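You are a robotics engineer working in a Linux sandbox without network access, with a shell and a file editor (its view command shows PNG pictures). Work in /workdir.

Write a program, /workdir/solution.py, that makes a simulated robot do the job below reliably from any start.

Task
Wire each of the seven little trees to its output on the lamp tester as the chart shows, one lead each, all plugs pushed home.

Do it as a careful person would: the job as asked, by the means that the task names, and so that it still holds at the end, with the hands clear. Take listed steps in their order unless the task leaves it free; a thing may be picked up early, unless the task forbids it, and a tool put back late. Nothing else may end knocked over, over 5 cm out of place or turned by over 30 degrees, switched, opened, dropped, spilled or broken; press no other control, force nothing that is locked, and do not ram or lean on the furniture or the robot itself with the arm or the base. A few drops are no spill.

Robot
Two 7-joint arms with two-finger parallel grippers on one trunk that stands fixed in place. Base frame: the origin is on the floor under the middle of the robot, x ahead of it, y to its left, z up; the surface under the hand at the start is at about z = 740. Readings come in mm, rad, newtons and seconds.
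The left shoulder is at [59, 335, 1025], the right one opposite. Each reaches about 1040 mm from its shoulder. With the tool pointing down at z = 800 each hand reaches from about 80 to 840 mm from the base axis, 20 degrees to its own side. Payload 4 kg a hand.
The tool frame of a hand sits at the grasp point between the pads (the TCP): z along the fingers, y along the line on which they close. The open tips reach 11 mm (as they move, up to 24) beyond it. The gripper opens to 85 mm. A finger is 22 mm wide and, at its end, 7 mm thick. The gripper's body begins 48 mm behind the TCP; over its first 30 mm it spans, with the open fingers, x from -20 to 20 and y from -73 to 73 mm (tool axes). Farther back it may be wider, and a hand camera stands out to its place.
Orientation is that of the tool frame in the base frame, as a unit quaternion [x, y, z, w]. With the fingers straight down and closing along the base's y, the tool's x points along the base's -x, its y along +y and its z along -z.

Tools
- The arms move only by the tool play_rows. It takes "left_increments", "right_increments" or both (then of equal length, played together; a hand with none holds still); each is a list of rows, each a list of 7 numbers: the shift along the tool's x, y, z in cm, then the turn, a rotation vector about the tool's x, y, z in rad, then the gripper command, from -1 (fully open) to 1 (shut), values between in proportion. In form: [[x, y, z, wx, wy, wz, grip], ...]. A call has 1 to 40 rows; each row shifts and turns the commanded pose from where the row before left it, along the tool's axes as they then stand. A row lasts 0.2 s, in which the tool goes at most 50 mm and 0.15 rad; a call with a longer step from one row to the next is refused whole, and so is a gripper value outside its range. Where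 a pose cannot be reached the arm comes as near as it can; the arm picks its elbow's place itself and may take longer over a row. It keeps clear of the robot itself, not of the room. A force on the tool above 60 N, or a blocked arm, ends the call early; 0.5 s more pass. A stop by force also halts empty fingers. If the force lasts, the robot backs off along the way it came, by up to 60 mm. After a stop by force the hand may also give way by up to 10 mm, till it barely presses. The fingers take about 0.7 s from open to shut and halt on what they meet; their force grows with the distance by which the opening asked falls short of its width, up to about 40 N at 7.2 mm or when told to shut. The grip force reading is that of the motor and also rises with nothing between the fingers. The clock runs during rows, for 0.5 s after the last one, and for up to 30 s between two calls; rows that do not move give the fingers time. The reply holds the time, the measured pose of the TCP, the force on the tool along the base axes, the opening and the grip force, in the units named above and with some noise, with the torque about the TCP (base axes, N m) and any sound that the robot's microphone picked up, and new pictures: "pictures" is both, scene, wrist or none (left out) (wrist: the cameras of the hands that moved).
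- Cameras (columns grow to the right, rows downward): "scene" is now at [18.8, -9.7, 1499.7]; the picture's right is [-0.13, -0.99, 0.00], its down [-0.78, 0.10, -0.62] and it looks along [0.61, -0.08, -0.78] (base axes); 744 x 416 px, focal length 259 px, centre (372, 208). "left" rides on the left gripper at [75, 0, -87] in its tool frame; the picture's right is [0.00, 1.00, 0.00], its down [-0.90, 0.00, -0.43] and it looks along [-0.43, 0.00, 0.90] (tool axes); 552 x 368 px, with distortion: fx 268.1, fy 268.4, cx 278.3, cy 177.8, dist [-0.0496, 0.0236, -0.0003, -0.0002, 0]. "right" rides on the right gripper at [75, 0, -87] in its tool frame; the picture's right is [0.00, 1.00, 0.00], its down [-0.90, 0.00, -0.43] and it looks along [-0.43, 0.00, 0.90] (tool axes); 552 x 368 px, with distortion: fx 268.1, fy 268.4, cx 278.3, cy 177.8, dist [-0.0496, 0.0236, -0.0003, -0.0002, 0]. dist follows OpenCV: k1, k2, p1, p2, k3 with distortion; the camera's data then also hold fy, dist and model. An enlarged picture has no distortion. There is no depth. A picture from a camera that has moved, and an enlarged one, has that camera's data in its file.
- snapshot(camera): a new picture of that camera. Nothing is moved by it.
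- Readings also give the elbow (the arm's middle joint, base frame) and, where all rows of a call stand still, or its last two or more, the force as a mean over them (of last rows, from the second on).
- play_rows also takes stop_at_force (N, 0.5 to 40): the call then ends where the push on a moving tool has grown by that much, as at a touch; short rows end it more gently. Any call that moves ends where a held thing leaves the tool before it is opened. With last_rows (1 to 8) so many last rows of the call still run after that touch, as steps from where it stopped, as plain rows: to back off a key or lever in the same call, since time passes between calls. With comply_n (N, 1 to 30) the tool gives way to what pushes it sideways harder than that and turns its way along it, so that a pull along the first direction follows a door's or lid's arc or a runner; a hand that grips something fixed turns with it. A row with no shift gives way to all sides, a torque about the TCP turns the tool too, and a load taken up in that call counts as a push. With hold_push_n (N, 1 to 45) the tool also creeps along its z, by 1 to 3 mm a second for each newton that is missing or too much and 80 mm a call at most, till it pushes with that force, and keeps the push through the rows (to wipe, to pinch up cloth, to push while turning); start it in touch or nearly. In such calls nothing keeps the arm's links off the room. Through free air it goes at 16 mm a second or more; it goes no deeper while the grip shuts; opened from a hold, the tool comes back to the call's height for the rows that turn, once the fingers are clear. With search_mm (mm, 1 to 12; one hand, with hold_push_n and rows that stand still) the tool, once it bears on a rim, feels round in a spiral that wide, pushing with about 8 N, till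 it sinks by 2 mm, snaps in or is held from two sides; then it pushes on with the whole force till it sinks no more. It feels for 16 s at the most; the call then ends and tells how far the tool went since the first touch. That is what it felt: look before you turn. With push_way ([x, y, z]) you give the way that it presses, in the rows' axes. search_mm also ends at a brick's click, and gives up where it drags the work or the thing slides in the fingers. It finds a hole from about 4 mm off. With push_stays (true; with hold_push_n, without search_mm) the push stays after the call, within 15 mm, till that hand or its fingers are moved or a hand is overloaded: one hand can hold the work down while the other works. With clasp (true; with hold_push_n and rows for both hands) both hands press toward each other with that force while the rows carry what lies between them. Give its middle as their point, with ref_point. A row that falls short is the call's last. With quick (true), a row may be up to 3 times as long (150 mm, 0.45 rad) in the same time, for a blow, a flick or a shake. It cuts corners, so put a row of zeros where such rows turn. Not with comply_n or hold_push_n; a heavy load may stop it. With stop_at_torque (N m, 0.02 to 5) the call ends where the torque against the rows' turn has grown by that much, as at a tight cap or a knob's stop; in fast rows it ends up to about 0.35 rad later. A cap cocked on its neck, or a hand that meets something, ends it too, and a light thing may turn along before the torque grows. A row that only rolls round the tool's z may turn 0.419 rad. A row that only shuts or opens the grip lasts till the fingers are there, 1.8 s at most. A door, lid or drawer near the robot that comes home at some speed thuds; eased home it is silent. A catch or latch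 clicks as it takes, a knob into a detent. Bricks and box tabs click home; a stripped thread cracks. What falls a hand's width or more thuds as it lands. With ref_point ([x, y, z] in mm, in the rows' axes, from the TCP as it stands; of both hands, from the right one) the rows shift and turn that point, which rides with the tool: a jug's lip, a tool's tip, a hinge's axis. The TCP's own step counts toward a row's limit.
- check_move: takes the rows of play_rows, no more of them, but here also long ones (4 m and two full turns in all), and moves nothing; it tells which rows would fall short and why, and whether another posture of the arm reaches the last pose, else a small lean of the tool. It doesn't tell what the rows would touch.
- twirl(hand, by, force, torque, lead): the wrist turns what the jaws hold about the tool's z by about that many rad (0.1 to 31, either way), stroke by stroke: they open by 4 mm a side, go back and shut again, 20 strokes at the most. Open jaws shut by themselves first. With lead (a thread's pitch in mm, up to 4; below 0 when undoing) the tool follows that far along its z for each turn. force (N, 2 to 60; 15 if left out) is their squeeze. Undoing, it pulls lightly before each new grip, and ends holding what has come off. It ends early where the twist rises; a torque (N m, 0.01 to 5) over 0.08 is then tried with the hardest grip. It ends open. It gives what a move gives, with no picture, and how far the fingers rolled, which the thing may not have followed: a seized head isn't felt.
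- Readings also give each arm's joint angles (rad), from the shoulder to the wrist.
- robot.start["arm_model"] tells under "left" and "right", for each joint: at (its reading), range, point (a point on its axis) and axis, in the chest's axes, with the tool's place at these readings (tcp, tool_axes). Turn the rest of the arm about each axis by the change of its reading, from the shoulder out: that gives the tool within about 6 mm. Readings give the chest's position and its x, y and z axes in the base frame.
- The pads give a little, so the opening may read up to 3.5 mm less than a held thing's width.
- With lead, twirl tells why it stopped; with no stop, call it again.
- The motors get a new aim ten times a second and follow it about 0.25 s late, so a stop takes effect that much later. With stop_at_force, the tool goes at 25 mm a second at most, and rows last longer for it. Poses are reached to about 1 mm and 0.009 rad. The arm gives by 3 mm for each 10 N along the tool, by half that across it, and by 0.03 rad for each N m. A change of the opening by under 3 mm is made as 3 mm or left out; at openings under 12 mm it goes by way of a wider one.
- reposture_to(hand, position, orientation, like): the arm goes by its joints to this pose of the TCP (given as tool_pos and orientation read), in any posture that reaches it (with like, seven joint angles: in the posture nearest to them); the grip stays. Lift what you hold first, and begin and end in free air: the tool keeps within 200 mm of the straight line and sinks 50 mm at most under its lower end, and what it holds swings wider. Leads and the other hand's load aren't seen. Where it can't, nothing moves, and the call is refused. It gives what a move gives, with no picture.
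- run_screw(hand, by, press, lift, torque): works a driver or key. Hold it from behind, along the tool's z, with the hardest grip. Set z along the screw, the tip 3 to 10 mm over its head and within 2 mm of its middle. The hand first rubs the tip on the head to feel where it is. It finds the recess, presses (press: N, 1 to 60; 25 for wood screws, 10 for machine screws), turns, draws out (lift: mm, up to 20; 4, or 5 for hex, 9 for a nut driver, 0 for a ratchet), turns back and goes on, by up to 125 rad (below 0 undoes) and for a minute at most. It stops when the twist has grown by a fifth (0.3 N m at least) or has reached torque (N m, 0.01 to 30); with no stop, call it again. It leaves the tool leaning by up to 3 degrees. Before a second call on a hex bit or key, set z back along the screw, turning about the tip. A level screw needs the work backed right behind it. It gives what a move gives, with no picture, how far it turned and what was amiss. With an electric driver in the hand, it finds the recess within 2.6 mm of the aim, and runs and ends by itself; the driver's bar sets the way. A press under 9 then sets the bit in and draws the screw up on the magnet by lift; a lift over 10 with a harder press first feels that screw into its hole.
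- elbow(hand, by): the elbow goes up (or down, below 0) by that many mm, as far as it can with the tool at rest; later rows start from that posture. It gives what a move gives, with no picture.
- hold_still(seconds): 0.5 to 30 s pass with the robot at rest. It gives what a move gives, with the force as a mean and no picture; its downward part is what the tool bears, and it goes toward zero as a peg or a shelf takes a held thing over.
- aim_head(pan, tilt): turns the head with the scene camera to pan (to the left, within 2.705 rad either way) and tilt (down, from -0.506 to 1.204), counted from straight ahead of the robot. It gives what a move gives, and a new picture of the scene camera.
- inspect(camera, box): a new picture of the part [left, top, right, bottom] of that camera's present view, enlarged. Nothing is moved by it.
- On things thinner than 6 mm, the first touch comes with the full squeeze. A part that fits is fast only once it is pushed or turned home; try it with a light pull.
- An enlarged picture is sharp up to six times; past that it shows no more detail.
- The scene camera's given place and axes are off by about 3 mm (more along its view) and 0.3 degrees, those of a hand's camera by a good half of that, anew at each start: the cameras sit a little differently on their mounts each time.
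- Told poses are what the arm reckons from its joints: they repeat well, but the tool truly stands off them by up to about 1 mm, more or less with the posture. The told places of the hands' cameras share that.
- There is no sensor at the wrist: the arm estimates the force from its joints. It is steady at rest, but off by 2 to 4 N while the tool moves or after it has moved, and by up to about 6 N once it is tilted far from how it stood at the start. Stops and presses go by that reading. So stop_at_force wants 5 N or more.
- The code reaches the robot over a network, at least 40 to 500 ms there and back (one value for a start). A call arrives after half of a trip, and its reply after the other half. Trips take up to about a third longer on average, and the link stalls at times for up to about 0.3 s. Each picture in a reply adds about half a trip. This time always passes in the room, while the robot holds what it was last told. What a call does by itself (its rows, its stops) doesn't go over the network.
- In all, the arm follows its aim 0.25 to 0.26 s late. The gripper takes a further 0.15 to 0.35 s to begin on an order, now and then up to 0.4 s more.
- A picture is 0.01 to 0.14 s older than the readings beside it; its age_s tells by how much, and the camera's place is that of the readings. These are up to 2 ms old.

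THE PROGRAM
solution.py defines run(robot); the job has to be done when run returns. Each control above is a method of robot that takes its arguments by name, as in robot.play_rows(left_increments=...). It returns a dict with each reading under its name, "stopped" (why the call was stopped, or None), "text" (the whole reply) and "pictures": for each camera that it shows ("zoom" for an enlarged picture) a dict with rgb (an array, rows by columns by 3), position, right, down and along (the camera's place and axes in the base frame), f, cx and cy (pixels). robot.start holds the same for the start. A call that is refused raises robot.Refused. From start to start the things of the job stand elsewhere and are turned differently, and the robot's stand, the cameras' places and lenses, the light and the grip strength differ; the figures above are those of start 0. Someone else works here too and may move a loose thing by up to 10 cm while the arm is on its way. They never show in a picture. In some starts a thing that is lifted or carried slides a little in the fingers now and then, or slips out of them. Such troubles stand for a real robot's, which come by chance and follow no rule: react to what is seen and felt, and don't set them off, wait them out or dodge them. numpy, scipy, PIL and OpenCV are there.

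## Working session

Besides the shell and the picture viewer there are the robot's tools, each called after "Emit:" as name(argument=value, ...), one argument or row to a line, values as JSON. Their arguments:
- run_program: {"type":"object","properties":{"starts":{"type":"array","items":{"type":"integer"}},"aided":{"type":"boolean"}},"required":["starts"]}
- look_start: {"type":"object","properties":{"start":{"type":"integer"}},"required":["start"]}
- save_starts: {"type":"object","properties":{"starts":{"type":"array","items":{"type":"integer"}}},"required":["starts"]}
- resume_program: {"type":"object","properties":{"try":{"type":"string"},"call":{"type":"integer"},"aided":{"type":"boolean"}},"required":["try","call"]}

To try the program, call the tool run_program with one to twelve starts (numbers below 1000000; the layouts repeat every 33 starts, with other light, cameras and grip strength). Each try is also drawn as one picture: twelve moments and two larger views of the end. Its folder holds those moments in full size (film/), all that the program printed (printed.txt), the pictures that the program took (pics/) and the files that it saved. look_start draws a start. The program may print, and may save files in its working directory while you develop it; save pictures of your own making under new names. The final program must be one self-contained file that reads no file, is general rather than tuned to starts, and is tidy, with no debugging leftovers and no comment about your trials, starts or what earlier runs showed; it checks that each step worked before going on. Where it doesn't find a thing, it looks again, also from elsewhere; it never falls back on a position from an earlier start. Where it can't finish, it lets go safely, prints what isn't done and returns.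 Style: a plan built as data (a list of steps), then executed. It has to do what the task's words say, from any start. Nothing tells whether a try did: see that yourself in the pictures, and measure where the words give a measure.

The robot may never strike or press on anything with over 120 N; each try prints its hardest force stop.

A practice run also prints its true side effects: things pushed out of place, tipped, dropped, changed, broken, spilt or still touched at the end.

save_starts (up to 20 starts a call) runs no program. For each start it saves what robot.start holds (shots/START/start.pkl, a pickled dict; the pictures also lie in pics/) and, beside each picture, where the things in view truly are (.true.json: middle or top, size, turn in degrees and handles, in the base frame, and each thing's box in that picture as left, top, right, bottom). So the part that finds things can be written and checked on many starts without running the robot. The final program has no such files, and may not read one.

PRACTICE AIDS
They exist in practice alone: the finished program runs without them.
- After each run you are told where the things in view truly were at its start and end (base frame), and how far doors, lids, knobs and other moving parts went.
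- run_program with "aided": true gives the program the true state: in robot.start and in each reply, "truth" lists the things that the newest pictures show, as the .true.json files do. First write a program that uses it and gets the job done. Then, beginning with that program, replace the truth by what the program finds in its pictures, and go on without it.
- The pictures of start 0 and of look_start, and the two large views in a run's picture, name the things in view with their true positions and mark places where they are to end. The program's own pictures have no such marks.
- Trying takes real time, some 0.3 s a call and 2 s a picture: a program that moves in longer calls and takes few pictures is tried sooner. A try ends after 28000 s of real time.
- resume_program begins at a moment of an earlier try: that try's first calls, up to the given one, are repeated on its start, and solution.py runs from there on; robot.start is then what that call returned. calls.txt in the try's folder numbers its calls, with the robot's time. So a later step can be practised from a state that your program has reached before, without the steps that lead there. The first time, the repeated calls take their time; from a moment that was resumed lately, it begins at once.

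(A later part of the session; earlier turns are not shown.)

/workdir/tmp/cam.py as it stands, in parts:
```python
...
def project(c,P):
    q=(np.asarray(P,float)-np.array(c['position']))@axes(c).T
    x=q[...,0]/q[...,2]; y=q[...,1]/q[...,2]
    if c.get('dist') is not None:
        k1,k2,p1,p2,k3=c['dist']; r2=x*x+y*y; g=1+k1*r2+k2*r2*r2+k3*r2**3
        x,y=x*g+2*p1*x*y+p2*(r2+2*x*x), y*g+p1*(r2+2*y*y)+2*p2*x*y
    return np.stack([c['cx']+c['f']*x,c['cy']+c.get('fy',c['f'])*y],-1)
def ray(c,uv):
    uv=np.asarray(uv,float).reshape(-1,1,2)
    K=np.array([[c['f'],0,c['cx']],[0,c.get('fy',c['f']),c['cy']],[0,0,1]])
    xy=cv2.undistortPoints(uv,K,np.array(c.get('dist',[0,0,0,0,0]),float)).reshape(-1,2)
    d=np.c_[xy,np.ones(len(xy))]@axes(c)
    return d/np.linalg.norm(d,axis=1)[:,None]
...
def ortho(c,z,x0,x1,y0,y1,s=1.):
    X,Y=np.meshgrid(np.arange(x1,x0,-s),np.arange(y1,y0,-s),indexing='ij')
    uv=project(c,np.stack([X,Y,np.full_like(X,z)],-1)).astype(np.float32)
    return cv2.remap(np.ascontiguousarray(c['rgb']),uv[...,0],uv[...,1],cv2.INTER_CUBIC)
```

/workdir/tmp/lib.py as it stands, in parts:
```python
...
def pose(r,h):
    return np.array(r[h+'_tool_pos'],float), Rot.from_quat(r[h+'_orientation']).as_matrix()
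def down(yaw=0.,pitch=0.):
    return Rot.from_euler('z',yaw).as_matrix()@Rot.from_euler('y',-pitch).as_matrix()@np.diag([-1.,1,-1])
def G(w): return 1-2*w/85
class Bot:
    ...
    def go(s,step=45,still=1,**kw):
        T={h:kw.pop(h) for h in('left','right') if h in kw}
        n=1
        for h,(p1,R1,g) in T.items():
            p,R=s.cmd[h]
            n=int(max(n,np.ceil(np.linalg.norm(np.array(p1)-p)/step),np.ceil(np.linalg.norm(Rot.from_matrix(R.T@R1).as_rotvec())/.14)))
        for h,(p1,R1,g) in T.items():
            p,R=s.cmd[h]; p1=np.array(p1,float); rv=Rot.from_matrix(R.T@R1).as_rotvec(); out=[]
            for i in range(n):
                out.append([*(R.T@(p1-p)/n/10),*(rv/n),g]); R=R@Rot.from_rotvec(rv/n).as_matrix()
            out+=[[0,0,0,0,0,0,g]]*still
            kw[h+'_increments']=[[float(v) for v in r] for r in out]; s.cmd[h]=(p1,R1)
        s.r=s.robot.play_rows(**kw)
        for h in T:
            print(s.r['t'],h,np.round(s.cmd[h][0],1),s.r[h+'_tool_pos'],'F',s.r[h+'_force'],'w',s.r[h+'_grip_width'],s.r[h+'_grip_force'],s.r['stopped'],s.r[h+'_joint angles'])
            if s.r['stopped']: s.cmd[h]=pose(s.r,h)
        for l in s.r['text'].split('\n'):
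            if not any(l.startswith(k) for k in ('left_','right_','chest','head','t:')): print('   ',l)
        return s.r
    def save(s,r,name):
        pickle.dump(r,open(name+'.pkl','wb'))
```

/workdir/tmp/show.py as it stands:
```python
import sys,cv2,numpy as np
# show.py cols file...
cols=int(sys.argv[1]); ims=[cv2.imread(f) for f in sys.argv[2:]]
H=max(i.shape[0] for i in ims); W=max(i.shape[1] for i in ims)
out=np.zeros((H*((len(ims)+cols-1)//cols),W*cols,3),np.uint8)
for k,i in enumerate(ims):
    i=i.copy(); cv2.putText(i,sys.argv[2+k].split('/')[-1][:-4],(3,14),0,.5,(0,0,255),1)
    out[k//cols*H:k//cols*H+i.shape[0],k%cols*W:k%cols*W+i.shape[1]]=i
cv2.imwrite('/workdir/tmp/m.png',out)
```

View /workdir/tmp/m.png

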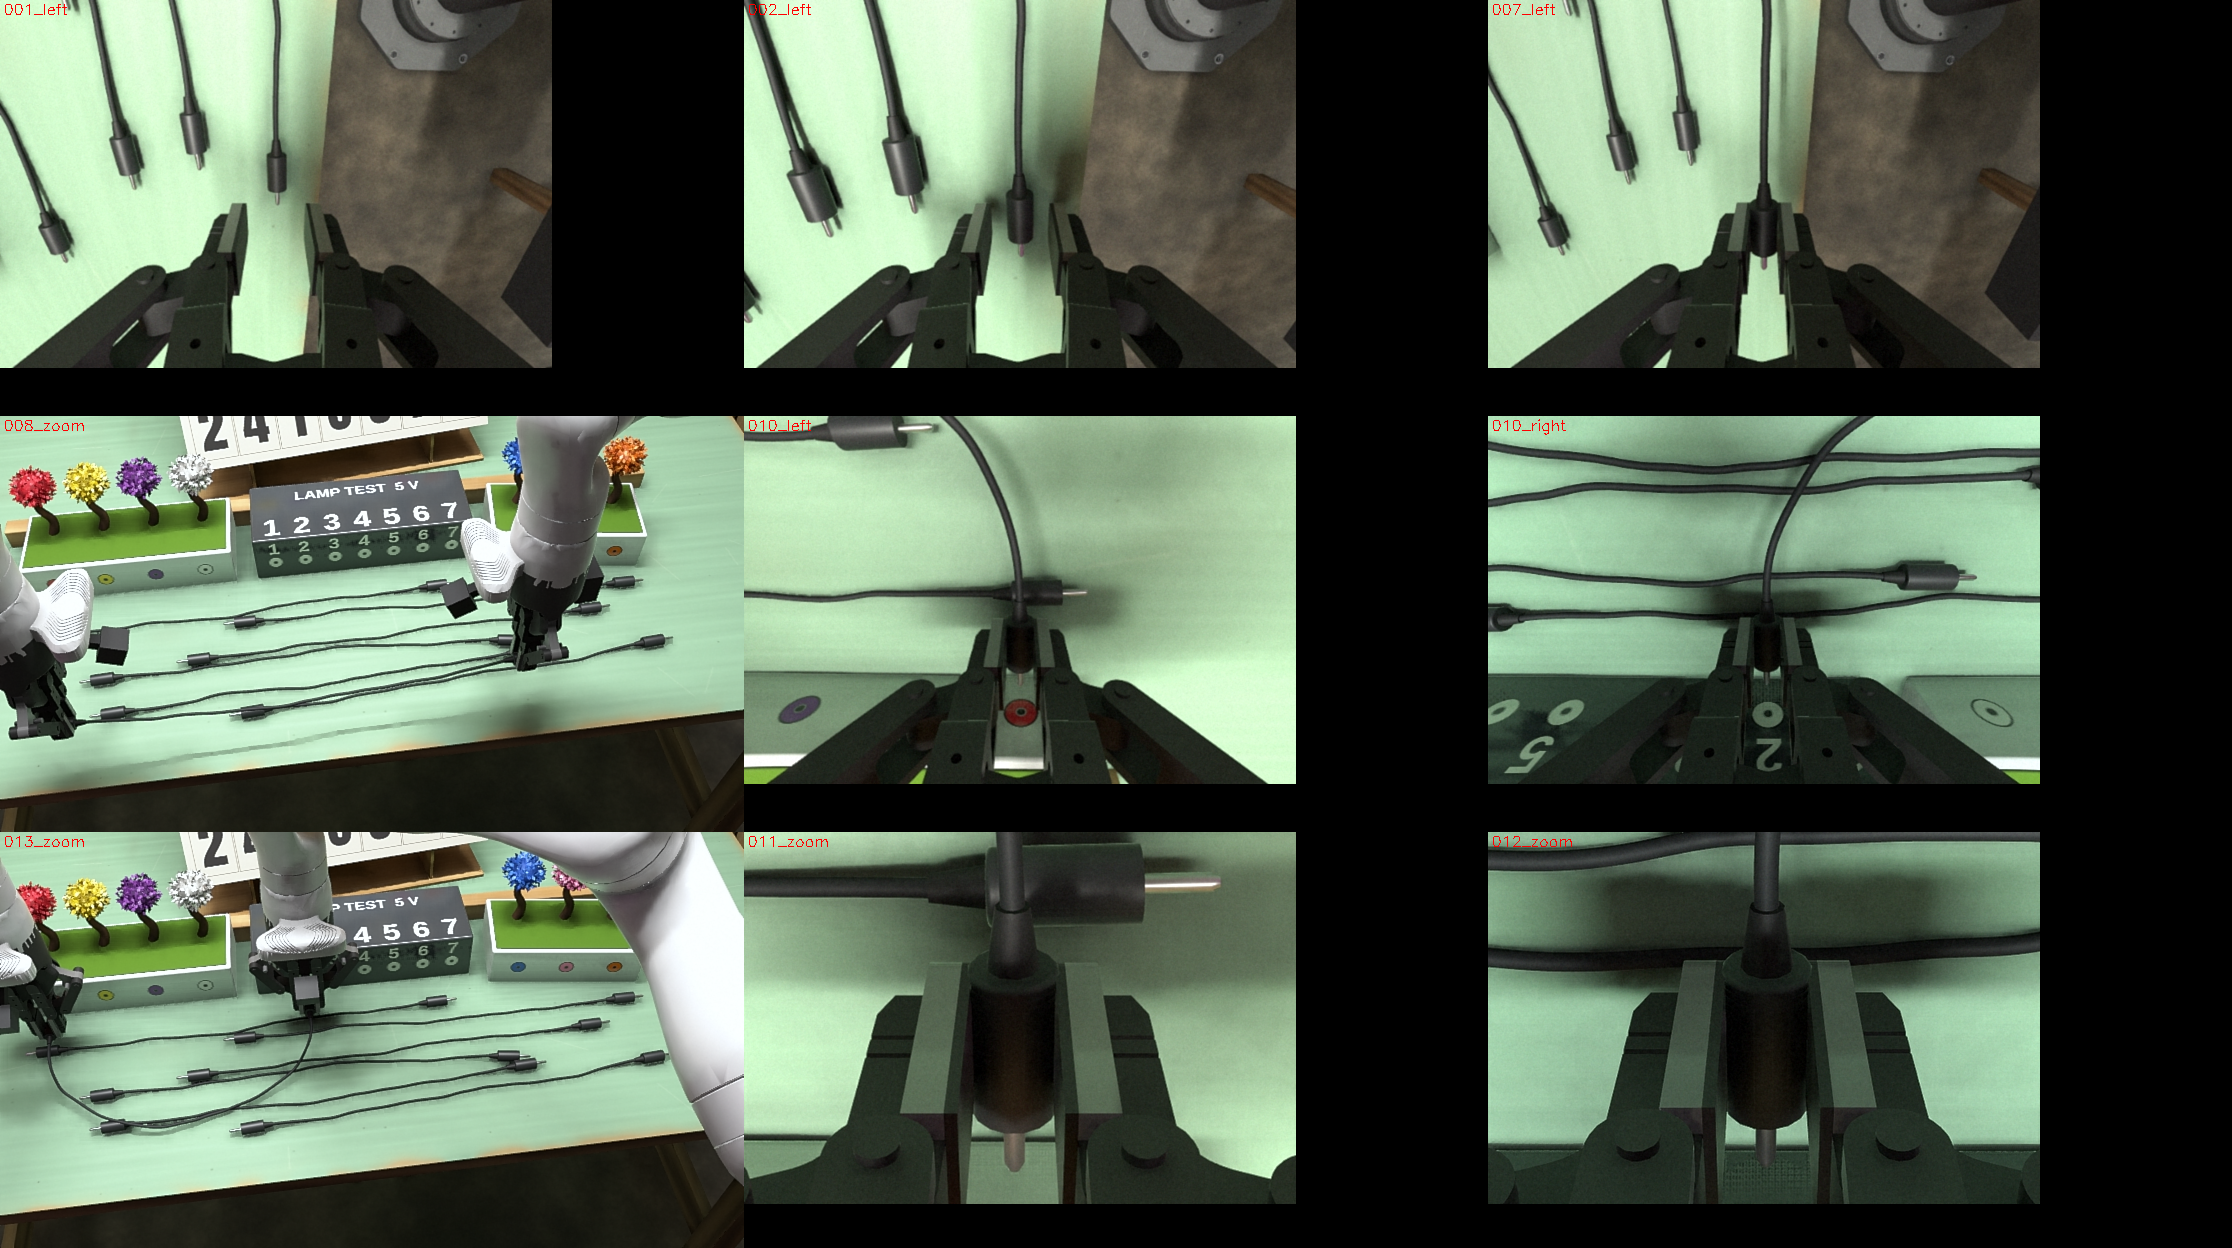

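```bash
cd /workdir; cat runs/005_start0/calls.txt; cat > tmp/g.py <<'E'
import sys; sys.path.insert(0,'tmp')
from cam import *
r=pickle.load(open('runs/005_start0/a3.pkl','rb'))
for h,uv in (('left',(276.5,296.3)),('right',(279.5,298))):
    c=r['pictures'][h]; d=ray(c,uv)[0]; p=np.array(c['position'])
    for x in (696,698,700,702): print(h,p+d*(x-p[0])/d[0])
    print(c['position'],c['along'],r[h+'_tool_pos'])
print([t for t in r['truth'] ][:4] if isinstance(r['truth'],list) else r['truth'])
E
python3 tmp/g.py; cat tmp/lib.py > solution.py; cat >> solution.py <<'E'
def run(robot):
    b=Bot(robot); rad=np.radians
    for h,y,z,x0 in (('left',310,786.5,668),('right',-3,785.5,671)):
        b.go(**{h:([x0,y,z],down(),1)})
        for x in range(x0+3,x0+31,3):
            r=b.go(**{h:([x,y,z],down(),1)},still=2)
            print('   truth',[t['centre'] for t in r.get('truth',[]) if t['name']=='lead plug' and t['centre'][2]>755])
            if r[h+'_force'][0]<-35 or r['stopped']: break
        r=robot.inspect(camera=h,box=[178,150,378,350])
        p=b.cmd[h][0]
        b.go(**{h:(p,down(),G(26))},still=2,pictures='wrist')
        b.go(**{h:(p+[-10,0,70],down(),G(26))},pictures='wrist')
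    b.go(left=([400,450,950],down(),-1),right=([400,-450,950],down(),-1))
    r=robot.inspect(camera='scene',box=[220,110,460,250])
E
```

```text
1 3.3 s play_rows
2 4.9 s play_rows
3 7.4 s play_rows
4 8.6 s play_rows
5 10.6 s play_rows
6 11.9 s play_rows
7 12.6 s inspect
8 16.1 s play_rows
9 17.9 s play_rows
10 18.6 s inspect
11 19.0 s inspect
12 19.4 s inspect
left [696.         310.34497883 771.37898033]
left [698.         310.33578213 769.68352019]
left [700.         310.32658542 767.98806004]
left [702.         310.31738872 766.2925999 ]
[575.3 310.9 873.7] [ 4.335e-01  4.000e-04 -9.012e-01] [650.1, 310.5, 787.1]
right [696.          -2.28618981 769.94234151]
right [698.          -2.27449758 768.24934137]
right [700.          -2.26280536 766.55634123]
right [702.          -2.25111314 764.86334109]
[573.9  -3.  873.3] [ 0.4293 -0.0012 -0.9032] [649.0, -3.2, 785.3]
[{'name': 'test lead', 'centre': [551.0, 156.0, 755.0], 'corners': [[630.0, -3.0, 767.0], [631.0, 310.0, 768.0], [562.0, 288.0, 760.0], [564.0, 23.0, 754.0]], 'top_z': 768.0}, {'name': 'lead plug', 'centre': [654.0, 310.0, 768.0], 'size': [14.0, 14.0, 50.0], 'yaw': 87.0, 'tilt': 91, 'foot_top_z': [760.0, 776.0]}, {'name': 'lead plug', 'centre': [653.0, -3.0, 767.0], 'size': [14.0, 14.0, 50.0], 'yaw': 89.0, 'tilt': 90, 'foot_top_z': [759.0, 775.0]}, {'name': 'test lead', 'centre': [510.0, -167.0, 742.0], 'corners': [[526.0, -387.0, 747.0], [495.0, 54.0, 747.0], [495.0, 54.0, 747.0], [526.0, -387.0, 747.0]], 'top_z': 747.0}]
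```

Emit:
resume_program(
  try="runs/005_start0",
  call=9,
  aided=true,
)

```text
start 0: the program ran to its end; ended at 60 s after 30 calls; force stops 1, the hardest at 60 N; side effects: none; picture: runs/006_start0/film.png
truly, at the start (base frame, mm): test lead middle [465.0, 16.0, 743.0]; lead plug middle [457.0, 260.0, 747.0], turned -179.0 degrees; lead plug middle [475.0, -227.0, 747.0], turned 3.0 degrees; test lead middle [510.0, -167.0, 742.0]; lead plug middle [493.0, 77.0, 747.0], turned -176.0 degrees; lead plug middle [528.0, -410.0, 747.0], turned 5.0 degrees; test lead middle [525.0, -11.0, 743.0]; lead plug middle [512.0, 233.0, 747.0], turned 3.0 degrees; lead plug middle [535.0, -254.0, 747.0], turned -177.0 degrees; test lead middle [584.0, -106.0, 743.0]; lead plug middle [574.0, 138.0, 747.0], turned 2.0 degrees; lead plug middle [588.0, -350.0, 747.0], turned -179.0 degrees; test lead middle [566.0, 5.0, 742.0]; lead plug middle [561.0, 249.0, 747.0], turned -178.0 degrees; lead plug middle [552.0, -238.0, 747.0], turned -9.0 degrees; test lead middle [625.0, -162.0, 743.0]
truly, at the end (base frame, mm): test lead middle [565.0, 165.0, 747.0]; lead plug middle [676.0, 310.0, 768.0], turned 41.0 degrees; lead plug middle [668.0, 6.0, 747.0], turned -60.0 degrees; test lead middle [510.0, -167.0, 742.0]; lead plug middle [493.0, 77.0, 747.0], turned -176.0 degrees; lead plug middle [528.0, -410.0, 747.0], turned 5.0 degrees; test lead middle [525.0, -11.0, 743.0]; lead plug middle [513.0, 233.0, 747.0], turned 171.0 degrees; lead plug middle [537.0, -254.0, 747.0], turned 3.0 degrees; test lead middle [584.0, -106.0, 743.0]; lead plug middle [574.0, 138.0, 747.0], turned 2.0 degrees; lead plug middle [588.0, -350.0, 747.0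], turned -179.0 degrees; test lead middle [566.0, 5.0, 742.0]; lead plug middle [560.0, 249.0, 747.0], turned -178.0 degrees; lead plug middle [552.0, -238.0, 747.0], turned -8.0 degrees; test lead middle [625.0, -162.0, 742.0]
 310.0, 768.0], [673.0, 0.0, 765.0]]
46.1 right [689.   -3.  785.5] [670.3, 0.4, 784.1] F [-30.8, -9.7, 4.0] w 13.6 39.7 None [0.347, 1.339, -0.782, 0.487, 0.745, 1.494, 2.468]
    right joints allow a turn about the tool's z of: [5.76, -0.524]
    stops so far: 1, the hardest at 60 N
   truth [[676.0, 310.0, 768.0], [673.0, 0.0, 766.0]]
47.5 right [692.   -3.  785.5] [670.4, 0.4, 784.2] F [-32.1, -8.0, 5.3] w 13.6 40.0 None [0.356, 1.347, -0.782, 0.461, 0.744, 1.513, 2.482]
    right joints allow a turn about the tool's z of: [5.76, -0.524]
    stops so far: 1, the hardest at 60 N
   truth [[676.0, 310.0, 768.0], [673.0, 0.0, 766.0]]
48.9 right [695.   -3.  785.5] [670.6, 0.3, 784.4] F [-33.2, -6.5, 5.4] w 13.6 40.2 None [0.361, 1.354, -0.784, 0.44, 0.744, 1.527, 2.492]
    right joints allow a turn about the tool's z of: [5.76, -0.524]
    stops so far: 1, the hardest at 60 N
   truth [[676.0, 310.0, 768.0], [673.0, 0.0, 766.0]]
50.2 right [698.   -3.  785.5] [670.7, 0.3, 784.6] F [-33.9, -5.0, 4.9] w 13.6 39.8 None [0.372, 1.367, -0.782, 0.4, 0.742, 1.553, 2.512]
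    right joints allow a turn about the tool's z of: [5.76, -0.524]
    stops so far: 1, the hardest at 60 N
   truth [[676.0, 310.0, 768.0], [673.0, 0.0, 766.0]]
51.6 right [701.   -3.  785.5] [670.9, 0.2, 784.8] F [-35.3, -3.4, 5.7] w 13.6 40.0 None [0.382, 1.377, -0.782, 0.363, 0.742, 1.576, 2.529]
    right joints allow a turn about the tool's z of: [5.585, -0.524]
    stops so far: 1, the hardest at 60 N
   truth [[676.0, 310.0, 768.0], [673.0, 0.0, 766.0]]
53.8 right [701.   -3.  785.5] [683.3, 7.4, 783.7] F [-38.1, -5.3, 5.9] w 26.4 0.7 None [0.356, 1.339, -0.773, 0.48, 0.754, 1.452, 2.456]
    right joints allow a turn about the tool's z of: [5.585, -0.524]
    stops so far: 1, the hardest at 60 N
55.3 right [691.   -3.  855.5] [691.8, -2.1, 858.5] F [1.1, -0.3, 0.2] w 26.4 0.1 None [0.384, 1.283, -0.768, 0.326, 0.731, 1.613, 2.532]
    right joints allow a turn about the tool's z of: [5.585, -0.524]
    stops so far: 1, the hardest at 60 N
59.2 left [400. 450. 950.] [403.8, 449.8, 955.1] F [0.6, -1.2, -0.9] w 84.8 0.1 None [-1.187, 0.552, -1.264, 1.864, 0.578, 1.178, 2.866]
59.2 right [ 400. -450.  950.] [398.9, -450.3, 950.7] F [0.8, -0.9, -2.6] w 84.8 0.1 None [-1.23, 0.565, -1.306, 1.897, 0.6, 1.154, 2.843]
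    left joints allow a turn about the tool's z of: [0.873, -6.283]
    right joints allow a turn about the tool's z of: [6.283, -0.873]
    stops so far: 1, the hardest at 60 N
```

```bash
cd /workdir; d=$(ls -d runs/* | tail -1); grep -v "joints allow" $d/printed.txt | cut -c1-150; ls $d/pics/*.png
```

```text
19.5 left [668.  310.  786.5] [668.0, 309.0, 786.3] F [-0.5, -0.7, -0.8] w 13.6 39.9 None [-0.241, 1.052, -0.613, 1.164, 0.593, 1.1, 2.751]
20.9 left [671.  310.  786.5] [669.2, 310.2, 787.1] F [-3.2, -0.5, 0.6] w 13.6 39.7 None [-0.239, 1.058, -0.613, 1.15, 0.592, 1.112, 2.758]
   truth [[672.0, 310.0, 768.0], [652.0, -3.0, 767.0]]
22.2 left [674.  310.  786.5] [669.3, 310.2, 787.3] F [-11.1, 0.7, 3.9] w 13.6 39.8 None [-0.236, 1.061, -0.613, 1.14, 0.59, 1.124, 2.761]
   truth [[672.0, 310.0, 768.0], [652.0, -3.0, 767.0]]
23.6 left [677.  310.  786.5] [670.9, 310.8, 788.2] F [-13.3, 0.9, 5.3] w 13.6 40.1 None [-0.234, 1.065, -0.613, 1.126, 0.59, 1.134, 2.765]
   truth [[674.0, 311.0, 769.0], [652.0, -3.0, 767.0]]
25.0 left [680.  310.  786.5] [671.1, 310.9, 788.4] F [-18.5, 1.0, 6.7] w 13.6 40.0 None [-0.23, 1.07, -0.613, 1.114, 0.586, 1.147, 2.77]
   truth [[674.0, 311.0, 769.0], [652.0, -3.0, 767.0]]
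26.4 left [683.  310.  786.5] [671.2, 310.9, 788.5] F [-26.2, 0.9, 10.2] w 13.6 39.9 None [-0.229, 1.075, -0.613, 1.101, 0.585, 1.159, 2.775]
   truth [[674.0, 311.0, 769.0], [651.0, -3.0, 767.0]]
27.7 left [686.  310.  786.5] [671.5, 310.8, 788.4] F [-29.5, 1.3, 10.7] w 13.6 39.7 None [-0.225, 1.082, -0.613, 1.087, 0.583, 1.175, 2.78]
   truth [[674.0, 311.0, 769.0], [651.0, -3.0, 767.0]]
29.1 left [689.  310.  786.5] [671.8, 310.8, 788.4] F [-30.0, 1.0, 10.0] w 13.6 39.7 None [-0.22, 1.089, -0.613, 1.068, 0.583, 1.194, 2.786]
   truth [[674.0, 311.0, 769.0], [651.0, -3.0, 767.0]]
30.5 left [692.  310.  786.5] [672.0, 310.8, 788.1] F [-30.3, -0.2, 11.1] w 13.6 40.1 None [-0.218, 1.094, -0.614, 1.058, 0.581, 1.204, 2.791]
   truth [[674.0, 311.0, 769.0], [651.0, -3.0, 767.0]]
31.9 left [695.  310.  786.5] [672.4, 310.8, 788.2] F [-30.8, -1.3, 10.4] w 13.6 40.0 None [-0.213, 1.101, -0.614, 1.04, 0.579, 1.223, 2.798]
   truth [[674.0, 311.0, 770.0], [651.0, -3.0, 767.0]]
33.2 left [698.  310.  786.5] [672.7, 310.8, 788.0] F [-30.9, -1.4, 10.9] w 13.6 39.9 None [-0.208, 1.108, -0.614, 1.023, 0.579, 1.241, 2.803]
   truth [[674.0, 311.0, 770.0], [651.0, -3.0, 767.0]]
34.9 left [698.  310.  786.5] [681.2, 311.0, 787.6] F [-5.1, 1.0, 0.7] w 20.1 2.0 stopped in row 1 (left hand): the force on the tool passed its limit
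    stops so far: 1, the hardest at 60 N
    stopped in row 1 (left hand): the force on the tool passed its limit at 60 N (the readings are from after the stop); the commanded pose is now the
36.4 left [688.  310.  856.5] [690.2, 309.0, 855.6] F [0.2, -1.8, -0.9] w 25.7 0.1 None [-0.202, 1.028, -0.634, 0.955, 0.553, 1.323, 2.824]
    stops so far: 1, the hardest at 60 N
37.7 right [671.   -3.  785.5] [669.0, -1.9, 784.5] F [-2.3, -2.9, -1.9] w 13.6 39.7 None [0.307, 1.29, -0.784, 0.63, 0.757, 1.4, 2.402]
    stops so far: 1, the hardest at 60 N
39.1 right [674.   -3.  785.5] [669.3, -1.5, 784.5] F [-6.2, -4.4, -0.6] w 13.6 40.4 None [0.312, 1.295, -0.784, 0.616, 0.756, 1.408, 2.407]
    stops so far: 1, the hardest at 60 N
   truth [[676.0, 310.0, 768.0], [672.0, -1.0, 766.0]]
40.5 right [677.   -3.  785.5] [669.7, -1.1, 784.9] F [-11.2, -4.5, -0.5] w 13.6 39.9 None [0.318, 1.304, -0.784, 0.592, 0.754, 1.424, 2.421]
    stops so far: 1, the hardest at 60 N
   truth [[676.0, 310.0, 768.0], [673.0, -1.0, 766.0]]
41.8 right [680.   -3.  785.5] [669.9, -0.7, 784.7] F [-17.2, -7.3, 1.0] w 13.6 39.6 None [0.325, 1.311, -0.784, 0.567, 0.75, 1.442, 2.431]
    stops so far: 1, the hardest at 60 N
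   truth [[676.0, 310.0, 768.0], [673.0, -1.0, 766.0]]
43.4 right [683.   -3.  785.5] [670.0, -0.1, 784.2] F [-22.7, -7.9, 2.9] w 13.6 39.7 None [0.332, 1.319, -0.784, 0.543, 0.749, 1.457, 2.442]
    stops so far: 1, the hardest at 60 N
   truth [[676.0, 310.0, 768.0], [673.0, 0.0, 766.0]]
44.7 right [686.   -3.  785.5] [670.1, 0.4, 783.9] F [-28.7, -10.1, 4.3] w 13.6 39.5 None [0.339, 1.328, -0.782, 0.518, 0.747, 1.473, 2.452]
    stops so far: 1, the hardest at 60 N
   truth [[676.0, 310.0, 768.0], [673.0, 0.0, 765.0]]
46.1 right [689.   -3.  785.5] [670.3, 0.4, 784.1] F [-30.8, -9.7, 4.0] w 13.6 39.7 None [0.347, 1.339, -0.782, 0.487, 0.745, 1.494, 2.468]
    stops so far: 1, the hardest at 60 N
   truth [[676.0, 310.0, 768.0], [673.0, 0.0, 766.0]]
47.5 right [692.   -3.  785.5] [670.4, 0.4, 784.2] F [-32.1, -8.0, 5.3] w 13.6 40.0 None [0.356, 1.347, -0.782, 0.461, 0.744, 1.513, 2.482]
    stops so far: 1, the hardest at 60 N
   truth [[676.0, 310.0, 768.0], [673.0, 0.0, 766.0]]
48.9 right [695.   -3.  785.5] [670.6, 0.3, 784.4] F [-33.2, -6.5, 5.4] w 13.6 40.2 None [0.361, 1.354, -0.784, 0.44, 0.744, 1.527, 2.492]
    stops so far: 1, the hardest at 60 N
   truth [[676.0, 310.0, 768.0], [673.0, 0.0, 766.0]]
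50.2 right [698.   -3.  785.5] [670.7, 0.3, 784.6] F [-33.9, -5.0, 4.9] w 13.6 39.8 None [0.372, 1.367, -0.782, 0.4, 0.742, 1.553, 2.512]
    stops so far: 1, the hardest at 60 N
   truth [[676.0, 310.0, 768.0], [673.0, 0.0, 766.0]]
51.6 right [701.   -3.  785.5] [670.9, 0.2, 784.8] F [-35.3, -3.4, 5.7] w 13.6 40.0 None [0.382, 1.377, -0.782, 0.363, 0.742, 1.576, 2.529]
    stops so far: 1, the hardest at 60 N
   truth [[676.0, 310.0, 768.0], [673.0, 0.0, 766.0]]
53.8 right [701.   -3.  785.5] [683.3, 7.4, 783.7] F [-38.1, -5.3, 5.9] w 26.4 0.7 None [0.356, 1.339, -0.773, 0.48, 0.754, 1.452, 2.456]
    stops so far: 1, the hardest at 60 N
55.3 right [691.   -3.  855.5] [691.8, -2.1, 858.5] F [1.1, -0.3, 0.2] w 26.4 0.1 None [0.384, 1.283, -0.768, 0.326, 0.731, 1.613, 2.532]
    stops so far: 1, the hardest at 60 N
59.2 left [400. 450. 950.] [403.8, 449.8, 955.1] F [0.6, -1.2, -0.9] w 84.8 0.1 None [-1.187, 0.552, -1.264, 1.864, 0.578, 1.178, 2.866]
59.2 right [ 400. -450.  950.] [398.9, -450.3, 950.7] F [0.8, -0.9, -2.6] w 84.8 0.1 None [-1.23, 0.565, -1.306, 1.897, 0.6, 1.154, 2.843]
    stops so far: 1, the hardest at 60 N
runs/006_start0/pics/012_left.png
runs/006_start0/pics/012_right.png
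runs/006_start0/pics/012_scene.png
runs/006_start0/pics/026_zoom.png
runs/006_start0/pics/027_left.png
runs/006_start0/pics/029_left.png
runs/006_start0/pics/044_zoom.png
runs/006_start0/pics/045_right.png
runs/006_start0/pics/046_right.png
runs/006_start0/pics/049_zoom.png
```

```bash
cd /workdir/runs/006_start0/pics; python3 /workdir/tmp/show.py 3 026_zoom.png 027_left.png 029_left.png 044_zoom.png 045_right.png 049_zoom.png
```

```text
(no output)
```

View /workdir/tmp/m.png

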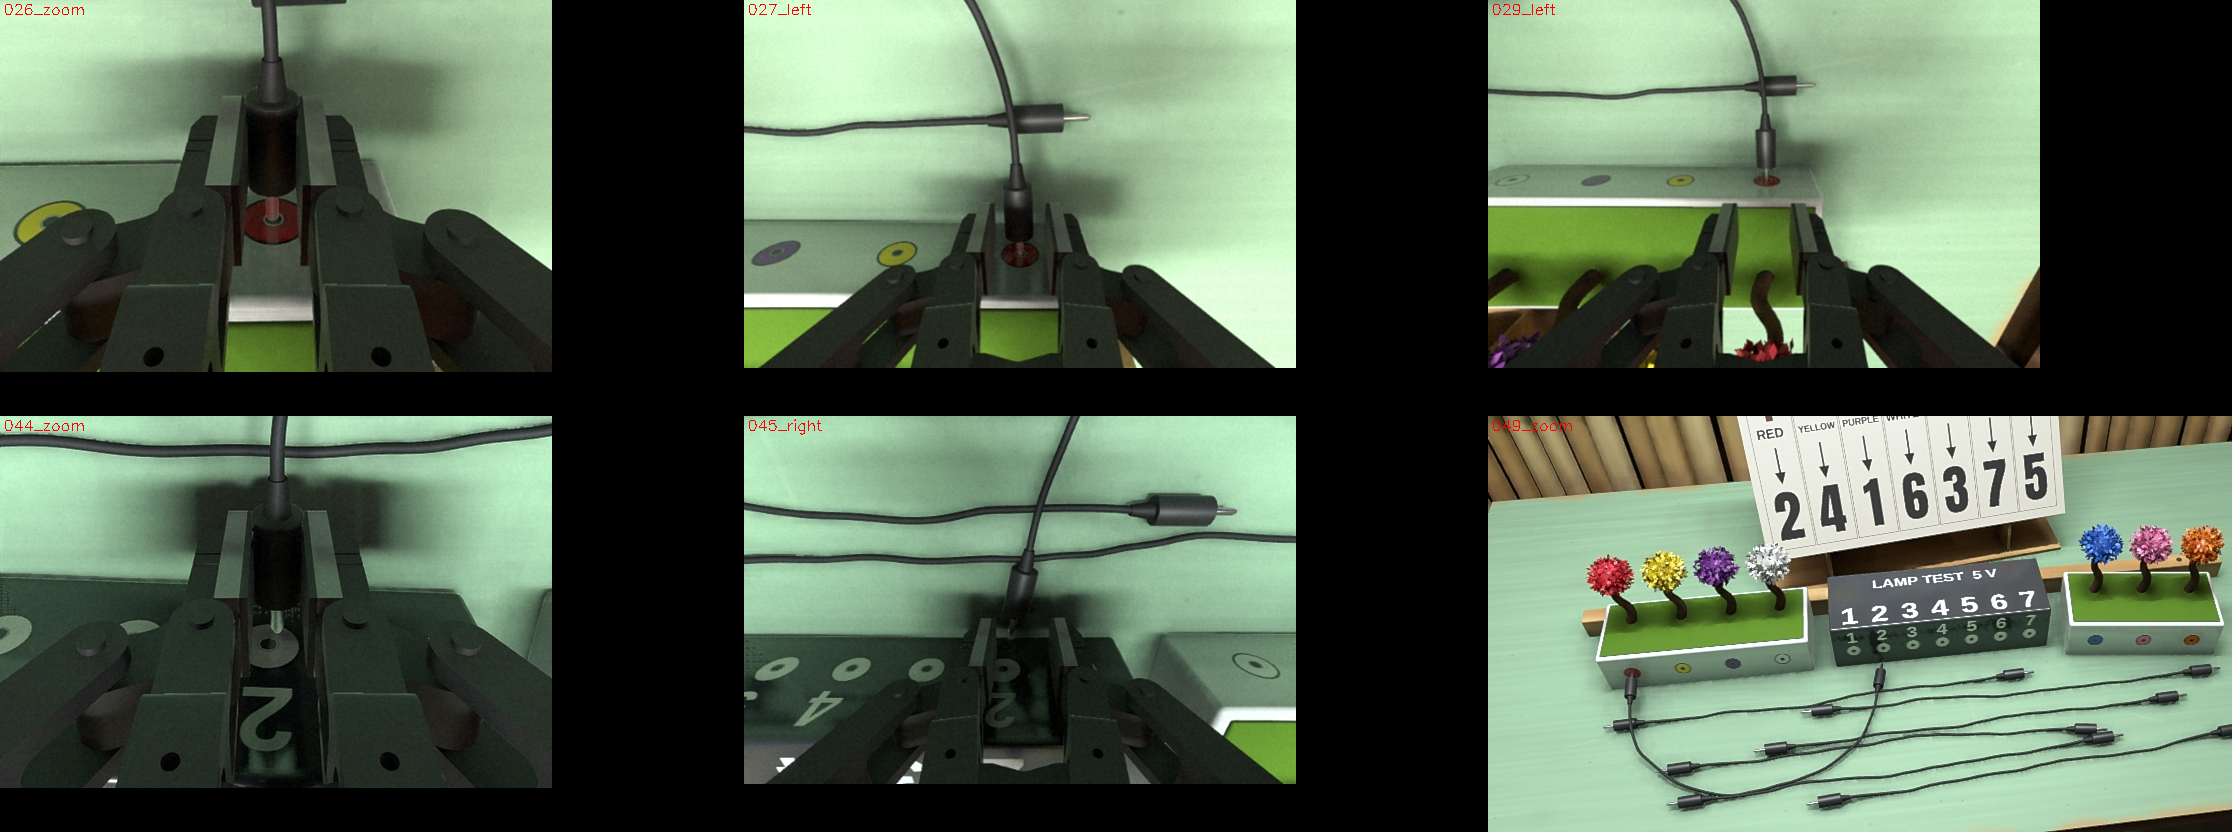

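```bash
cd /workdir; sed -i "s/for k in ('left_','right_','chest','head','t:')/for k in ('left_','right_','chest','head','t:','left joints','right joints','stops so')/" tmp/lib.py; cat tmp/lib.py > solution.py; cat >> solution.py <<'E'
def run(robot):
    b=Bot(robot); rad=np.radians
    def tr(r): print('   truth',[(t['centre'],t['tilt']) for t in r.get('truth',[]) if t['name']=='lead plug' and t['centre'][2]>755])
    for h,y,z,x0,kw in (('left',310.7,788.2,666,dict(search_mm=3)),('right',-2.5,788.5,666,{})):
        r=b.go(**{h:([x0,y,z],down(),1)},still=2); tr(r)
        for f in (15,28):
            r=b.go(**{h:(*b.cmd[h],1)},still=8,hold_push_n=f,push_way=[-1,0,0],**kw); tr(r); b.cmd[h]=pose(r,h); kw={}
            print(r[h+'_orientation'])
        r=robot.inspect(camera=h,box=[178,150,378,350])
    r=robot.inspect(camera='scene',box=[220,110,460,250])
E
```

```text
(no output)
```

Emit:
resume_program(
  try="runs/005_start0",
  call=9,
  aided=true,
)

```text
start 0: the program ran to its end; ended at 35 s after 9 calls; force stops 0; side effects: lamp trough is still touched; lamp lead a is still touched; lamp lead b is still touched; lamp tester is still touched; picture: runs/007_start0/film.png
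truly, at the start (base frame, mm): test lead middle [465.0, 16.0, 743.0]; lead plug middle [457.0, 260.0, 747.0], turned -179.0 degrees; lead plug middle [475.0, -227.0, 747.0], turned 3.0 degrees; test lead middle [510.0, -167.0, 742.0]; lead plug middle [493.0, 77.0, 747.0], turned -176.0 degrees; lead plug middle [528.0, -410.0, 747.0], turned 5.0 degrees; test lead middle [525.0, -11.0, 743.0]; lead plug middle [512.0, 233.0, 747.0], turned 3.0 degrees; lead plug middle [535.0, -254.0, 747.0], turned -177.0 degrees; test lead middle [584.0, -106.0, 743.0]; lead plug middle [574.0, 138.0, 747.0], turned 2.0 degrees; lead plug middle [588.0, -350.0, 747.0], turned -179.0 degrees; test lead middle [566.0, 5.0, 742.0]; lead plug middle [561.0, 249.0, 747.0], turned -178.0 degrees; lead plug middle [552.0, -238.0, 747.0], turned -9.0 degrees; test lead middle [625.0, -162.0, 743.0]
truly, at the end (base frame, mm): test lead middle [585.0, 157.0, 754.0]; lead plug middle [687.0, 309.0, 770.0], turned 87.0 degrees; lead plug middle [687.0, -2.0, 770.0], turned 88.0 degrees; test lead middle [510.0, -167.0, 742.0]; lead plug middle [493.0, 77.0, 747.0], turned -176.0 degrees; test lead middle [525.0, -11.0, 743.0]; lead plug middle [514.0, 233.0, 747.0], turned -178.0 degrees; lead plug middle [537.0, -254.0, 747.0], turned 3.0 degrees; test lead middle [584.0, -106.0, 743.0]; lead plug middle [574.0, 138.0, 747.0], turned 2.0 degrees; lead plug middle [588.0, -350.0, 747.0], turned -179.0 degrees; test lead middle [566.0, 5.0, 743.0]; lead plug middle [562.0, 249.0, 747.0], turned -178.0 degrees; lead plug middle [552.0, -238.0, 747.0], turned -8.0 degrees; test lead middle [625.0, -162.0, 743.0]; lead plug middle [624.0, 82.0, 747.0], turned 1.0 degrees
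19.7 left [666.  310.7 788.2] [666.2, 310.0, 788.4] F [-0.6, -0.6, -0.6] w 13.6 39.4 None [-0.244, 1.045, -0.614, 1.173, 0.593, 1.1, 2.751]
   truth [([669.0, 310.0, 770.0], 90), ([652.0, -3.0, 767.0], 90)]
23.6 left [666.  310.7 788.2] [681.8, 311.0, 789.1] F [-1.1, -0.2, -0.7] w 13.6 39.8 stopped in row 9 (left hand): it sank and bears again, or is held from two sides; the commanded pose is now the measured one [-0.225, 1.086, -0.614, 1.07, 0.585, 1.164, 2.786]
    the left tool went since the first touch: [7.8, -0.2, 0.3]
    stopped in row 9 (left hand): it sank and bears again, or is held from two sides; the commanded pose is now the measured one
   truth [([685.0, 311.0, 770.0], 89), ([652.0, -3.0, 767.0], 90)]
[0.002, 1.0, -0.002, -0.009]
26.2 left [681.8 311.  789.1] [683.5, 310.5, 788.6] F [-27.4, 1.8, 6.6] w 13.6 39.4 None [-0.229, 1.08, -0.613, 1.087, 0.59, 1.136, 2.779]
    heard: snap
   truth [([687.0, 310.0, 770.0], 91), ([651.0, -3.0, 767.0], 90)]
[0.002, 1.0, -0.002, 0.001]
28.7 right [666.   -2.5 788.5] [665.4, -2.3, 788.8] F [1.4, -0.9, 0.1] w 13.6 39.2 None [0.298, 1.274, -0.785, 0.665, 0.759, 1.386, 2.384]
   truth [([687.0, 310.0, 770.0], 90), ([669.0, -2.0, 770.0], 90)]
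31.3 right [666.   -2.5 788.5] [681.1, -1.9, 788.7] F [-10.6, -4.8, 3.1] w 13.6 39.7 None [0.339, 1.328, -0.778, 0.497, 0.754, 1.466, 2.461]
   truth [([687.0, 310.0, 770.0], 90), ([684.0, -2.0, 770.0], 89)]
[-0.002, 1.0, -0.003, -0.005]
33.9 right [681.1  -1.9 788.7] [683.8, -1.3, 788.6] F [-30.4, -8.9, 6.0] w 13.6 39.8 None [0.353, 1.339, -0.771, 0.461, 0.754, 1.482, 2.475]
    heard: snap
   truth [([687.0, 309.0, 770.0], 90), ([687.0, -2.0, 770.0], 90)]
[-0.002, 1.0, -0.006, -0.004]
```

```bash
cd /workdir; d=$(ls -d runs/* | tail -1); cd $d/pics; python3 /workdir/tmp/show.py 3 *zoom.png
```

```text
(no output)
```

View /workdir/tmp/m.png

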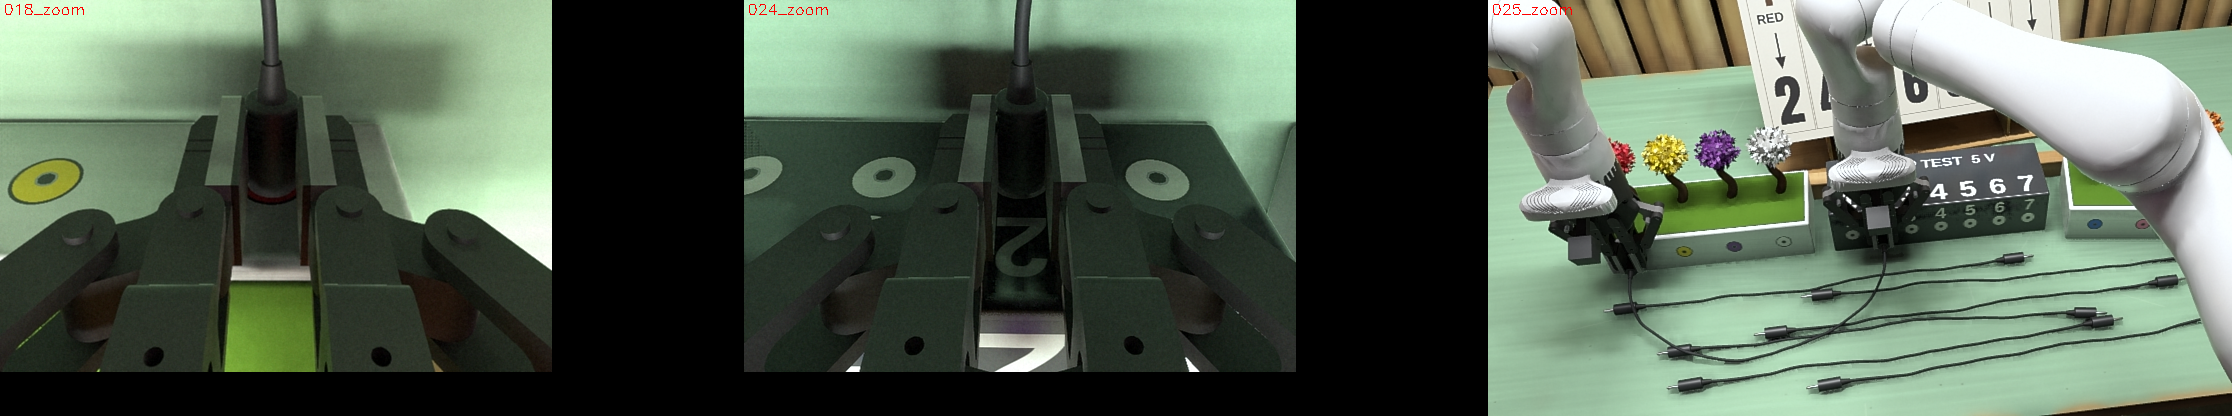

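```bash
cd /workdir; cat tmp/lib.py tmp/cam.py > solution.py; cat >> solution.py <<'E'
def zoom(robot,c,P):
    uv=project(c,P); h,w=c['rgb'].shape[:2]
    box=[max(0,uv[:,0].min()),max(0,uv[:,1].min()),min(w,uv[:,0].max()),min(h,uv[:,1].max())]
    return robot.inspect(camera='scene',box=[int(round(v)) for v in box])['pictures']['zoom']
def run(robot):
    b=Bot(robot)
    b.go(left=([380,480,1000],down(),G(22)),right=([380,-480,1000],down(),G(22)),still=0)
    r=robot.aim_head(pan=0,tilt=0.85); c=r['pictures']['scene']; out={'scene':c}
    print({k:v for k,v in r.items() if k not in('pictures','text')}.keys())
    o=ortho(c,795,400,900,-600,600,4.).astype(float)
    m=(o[...,1]>2*o[...,2])&(o[...,1]>1.15*o[...,0])&(o[...,1]>50)
    ii,jj=np.nonzero(m); x=900-4*np.percentile(ii,95); y=600-4*(np.percentile(jj,2)+np.percentile(jj,98))/2
    print(x,y)
    for k,(y0,y1) in enumerate(((y-20,y+540),(y-540,y+20))):
        out['z%d'%k]=zoom(robot,c,np.array([[X,Y,Z] for X,Z in((x-290,740),(x+100,810)) for Y in(y0,y1)]))
    out['chart']=zoom(robot,c,np.array([[X,Y,Z] for X,Z in((x+130,760),(x+330,1130)) for Y in(y-300,y+300)]))
    b.save(out,'survey')
E
```

```text
(no output)
```

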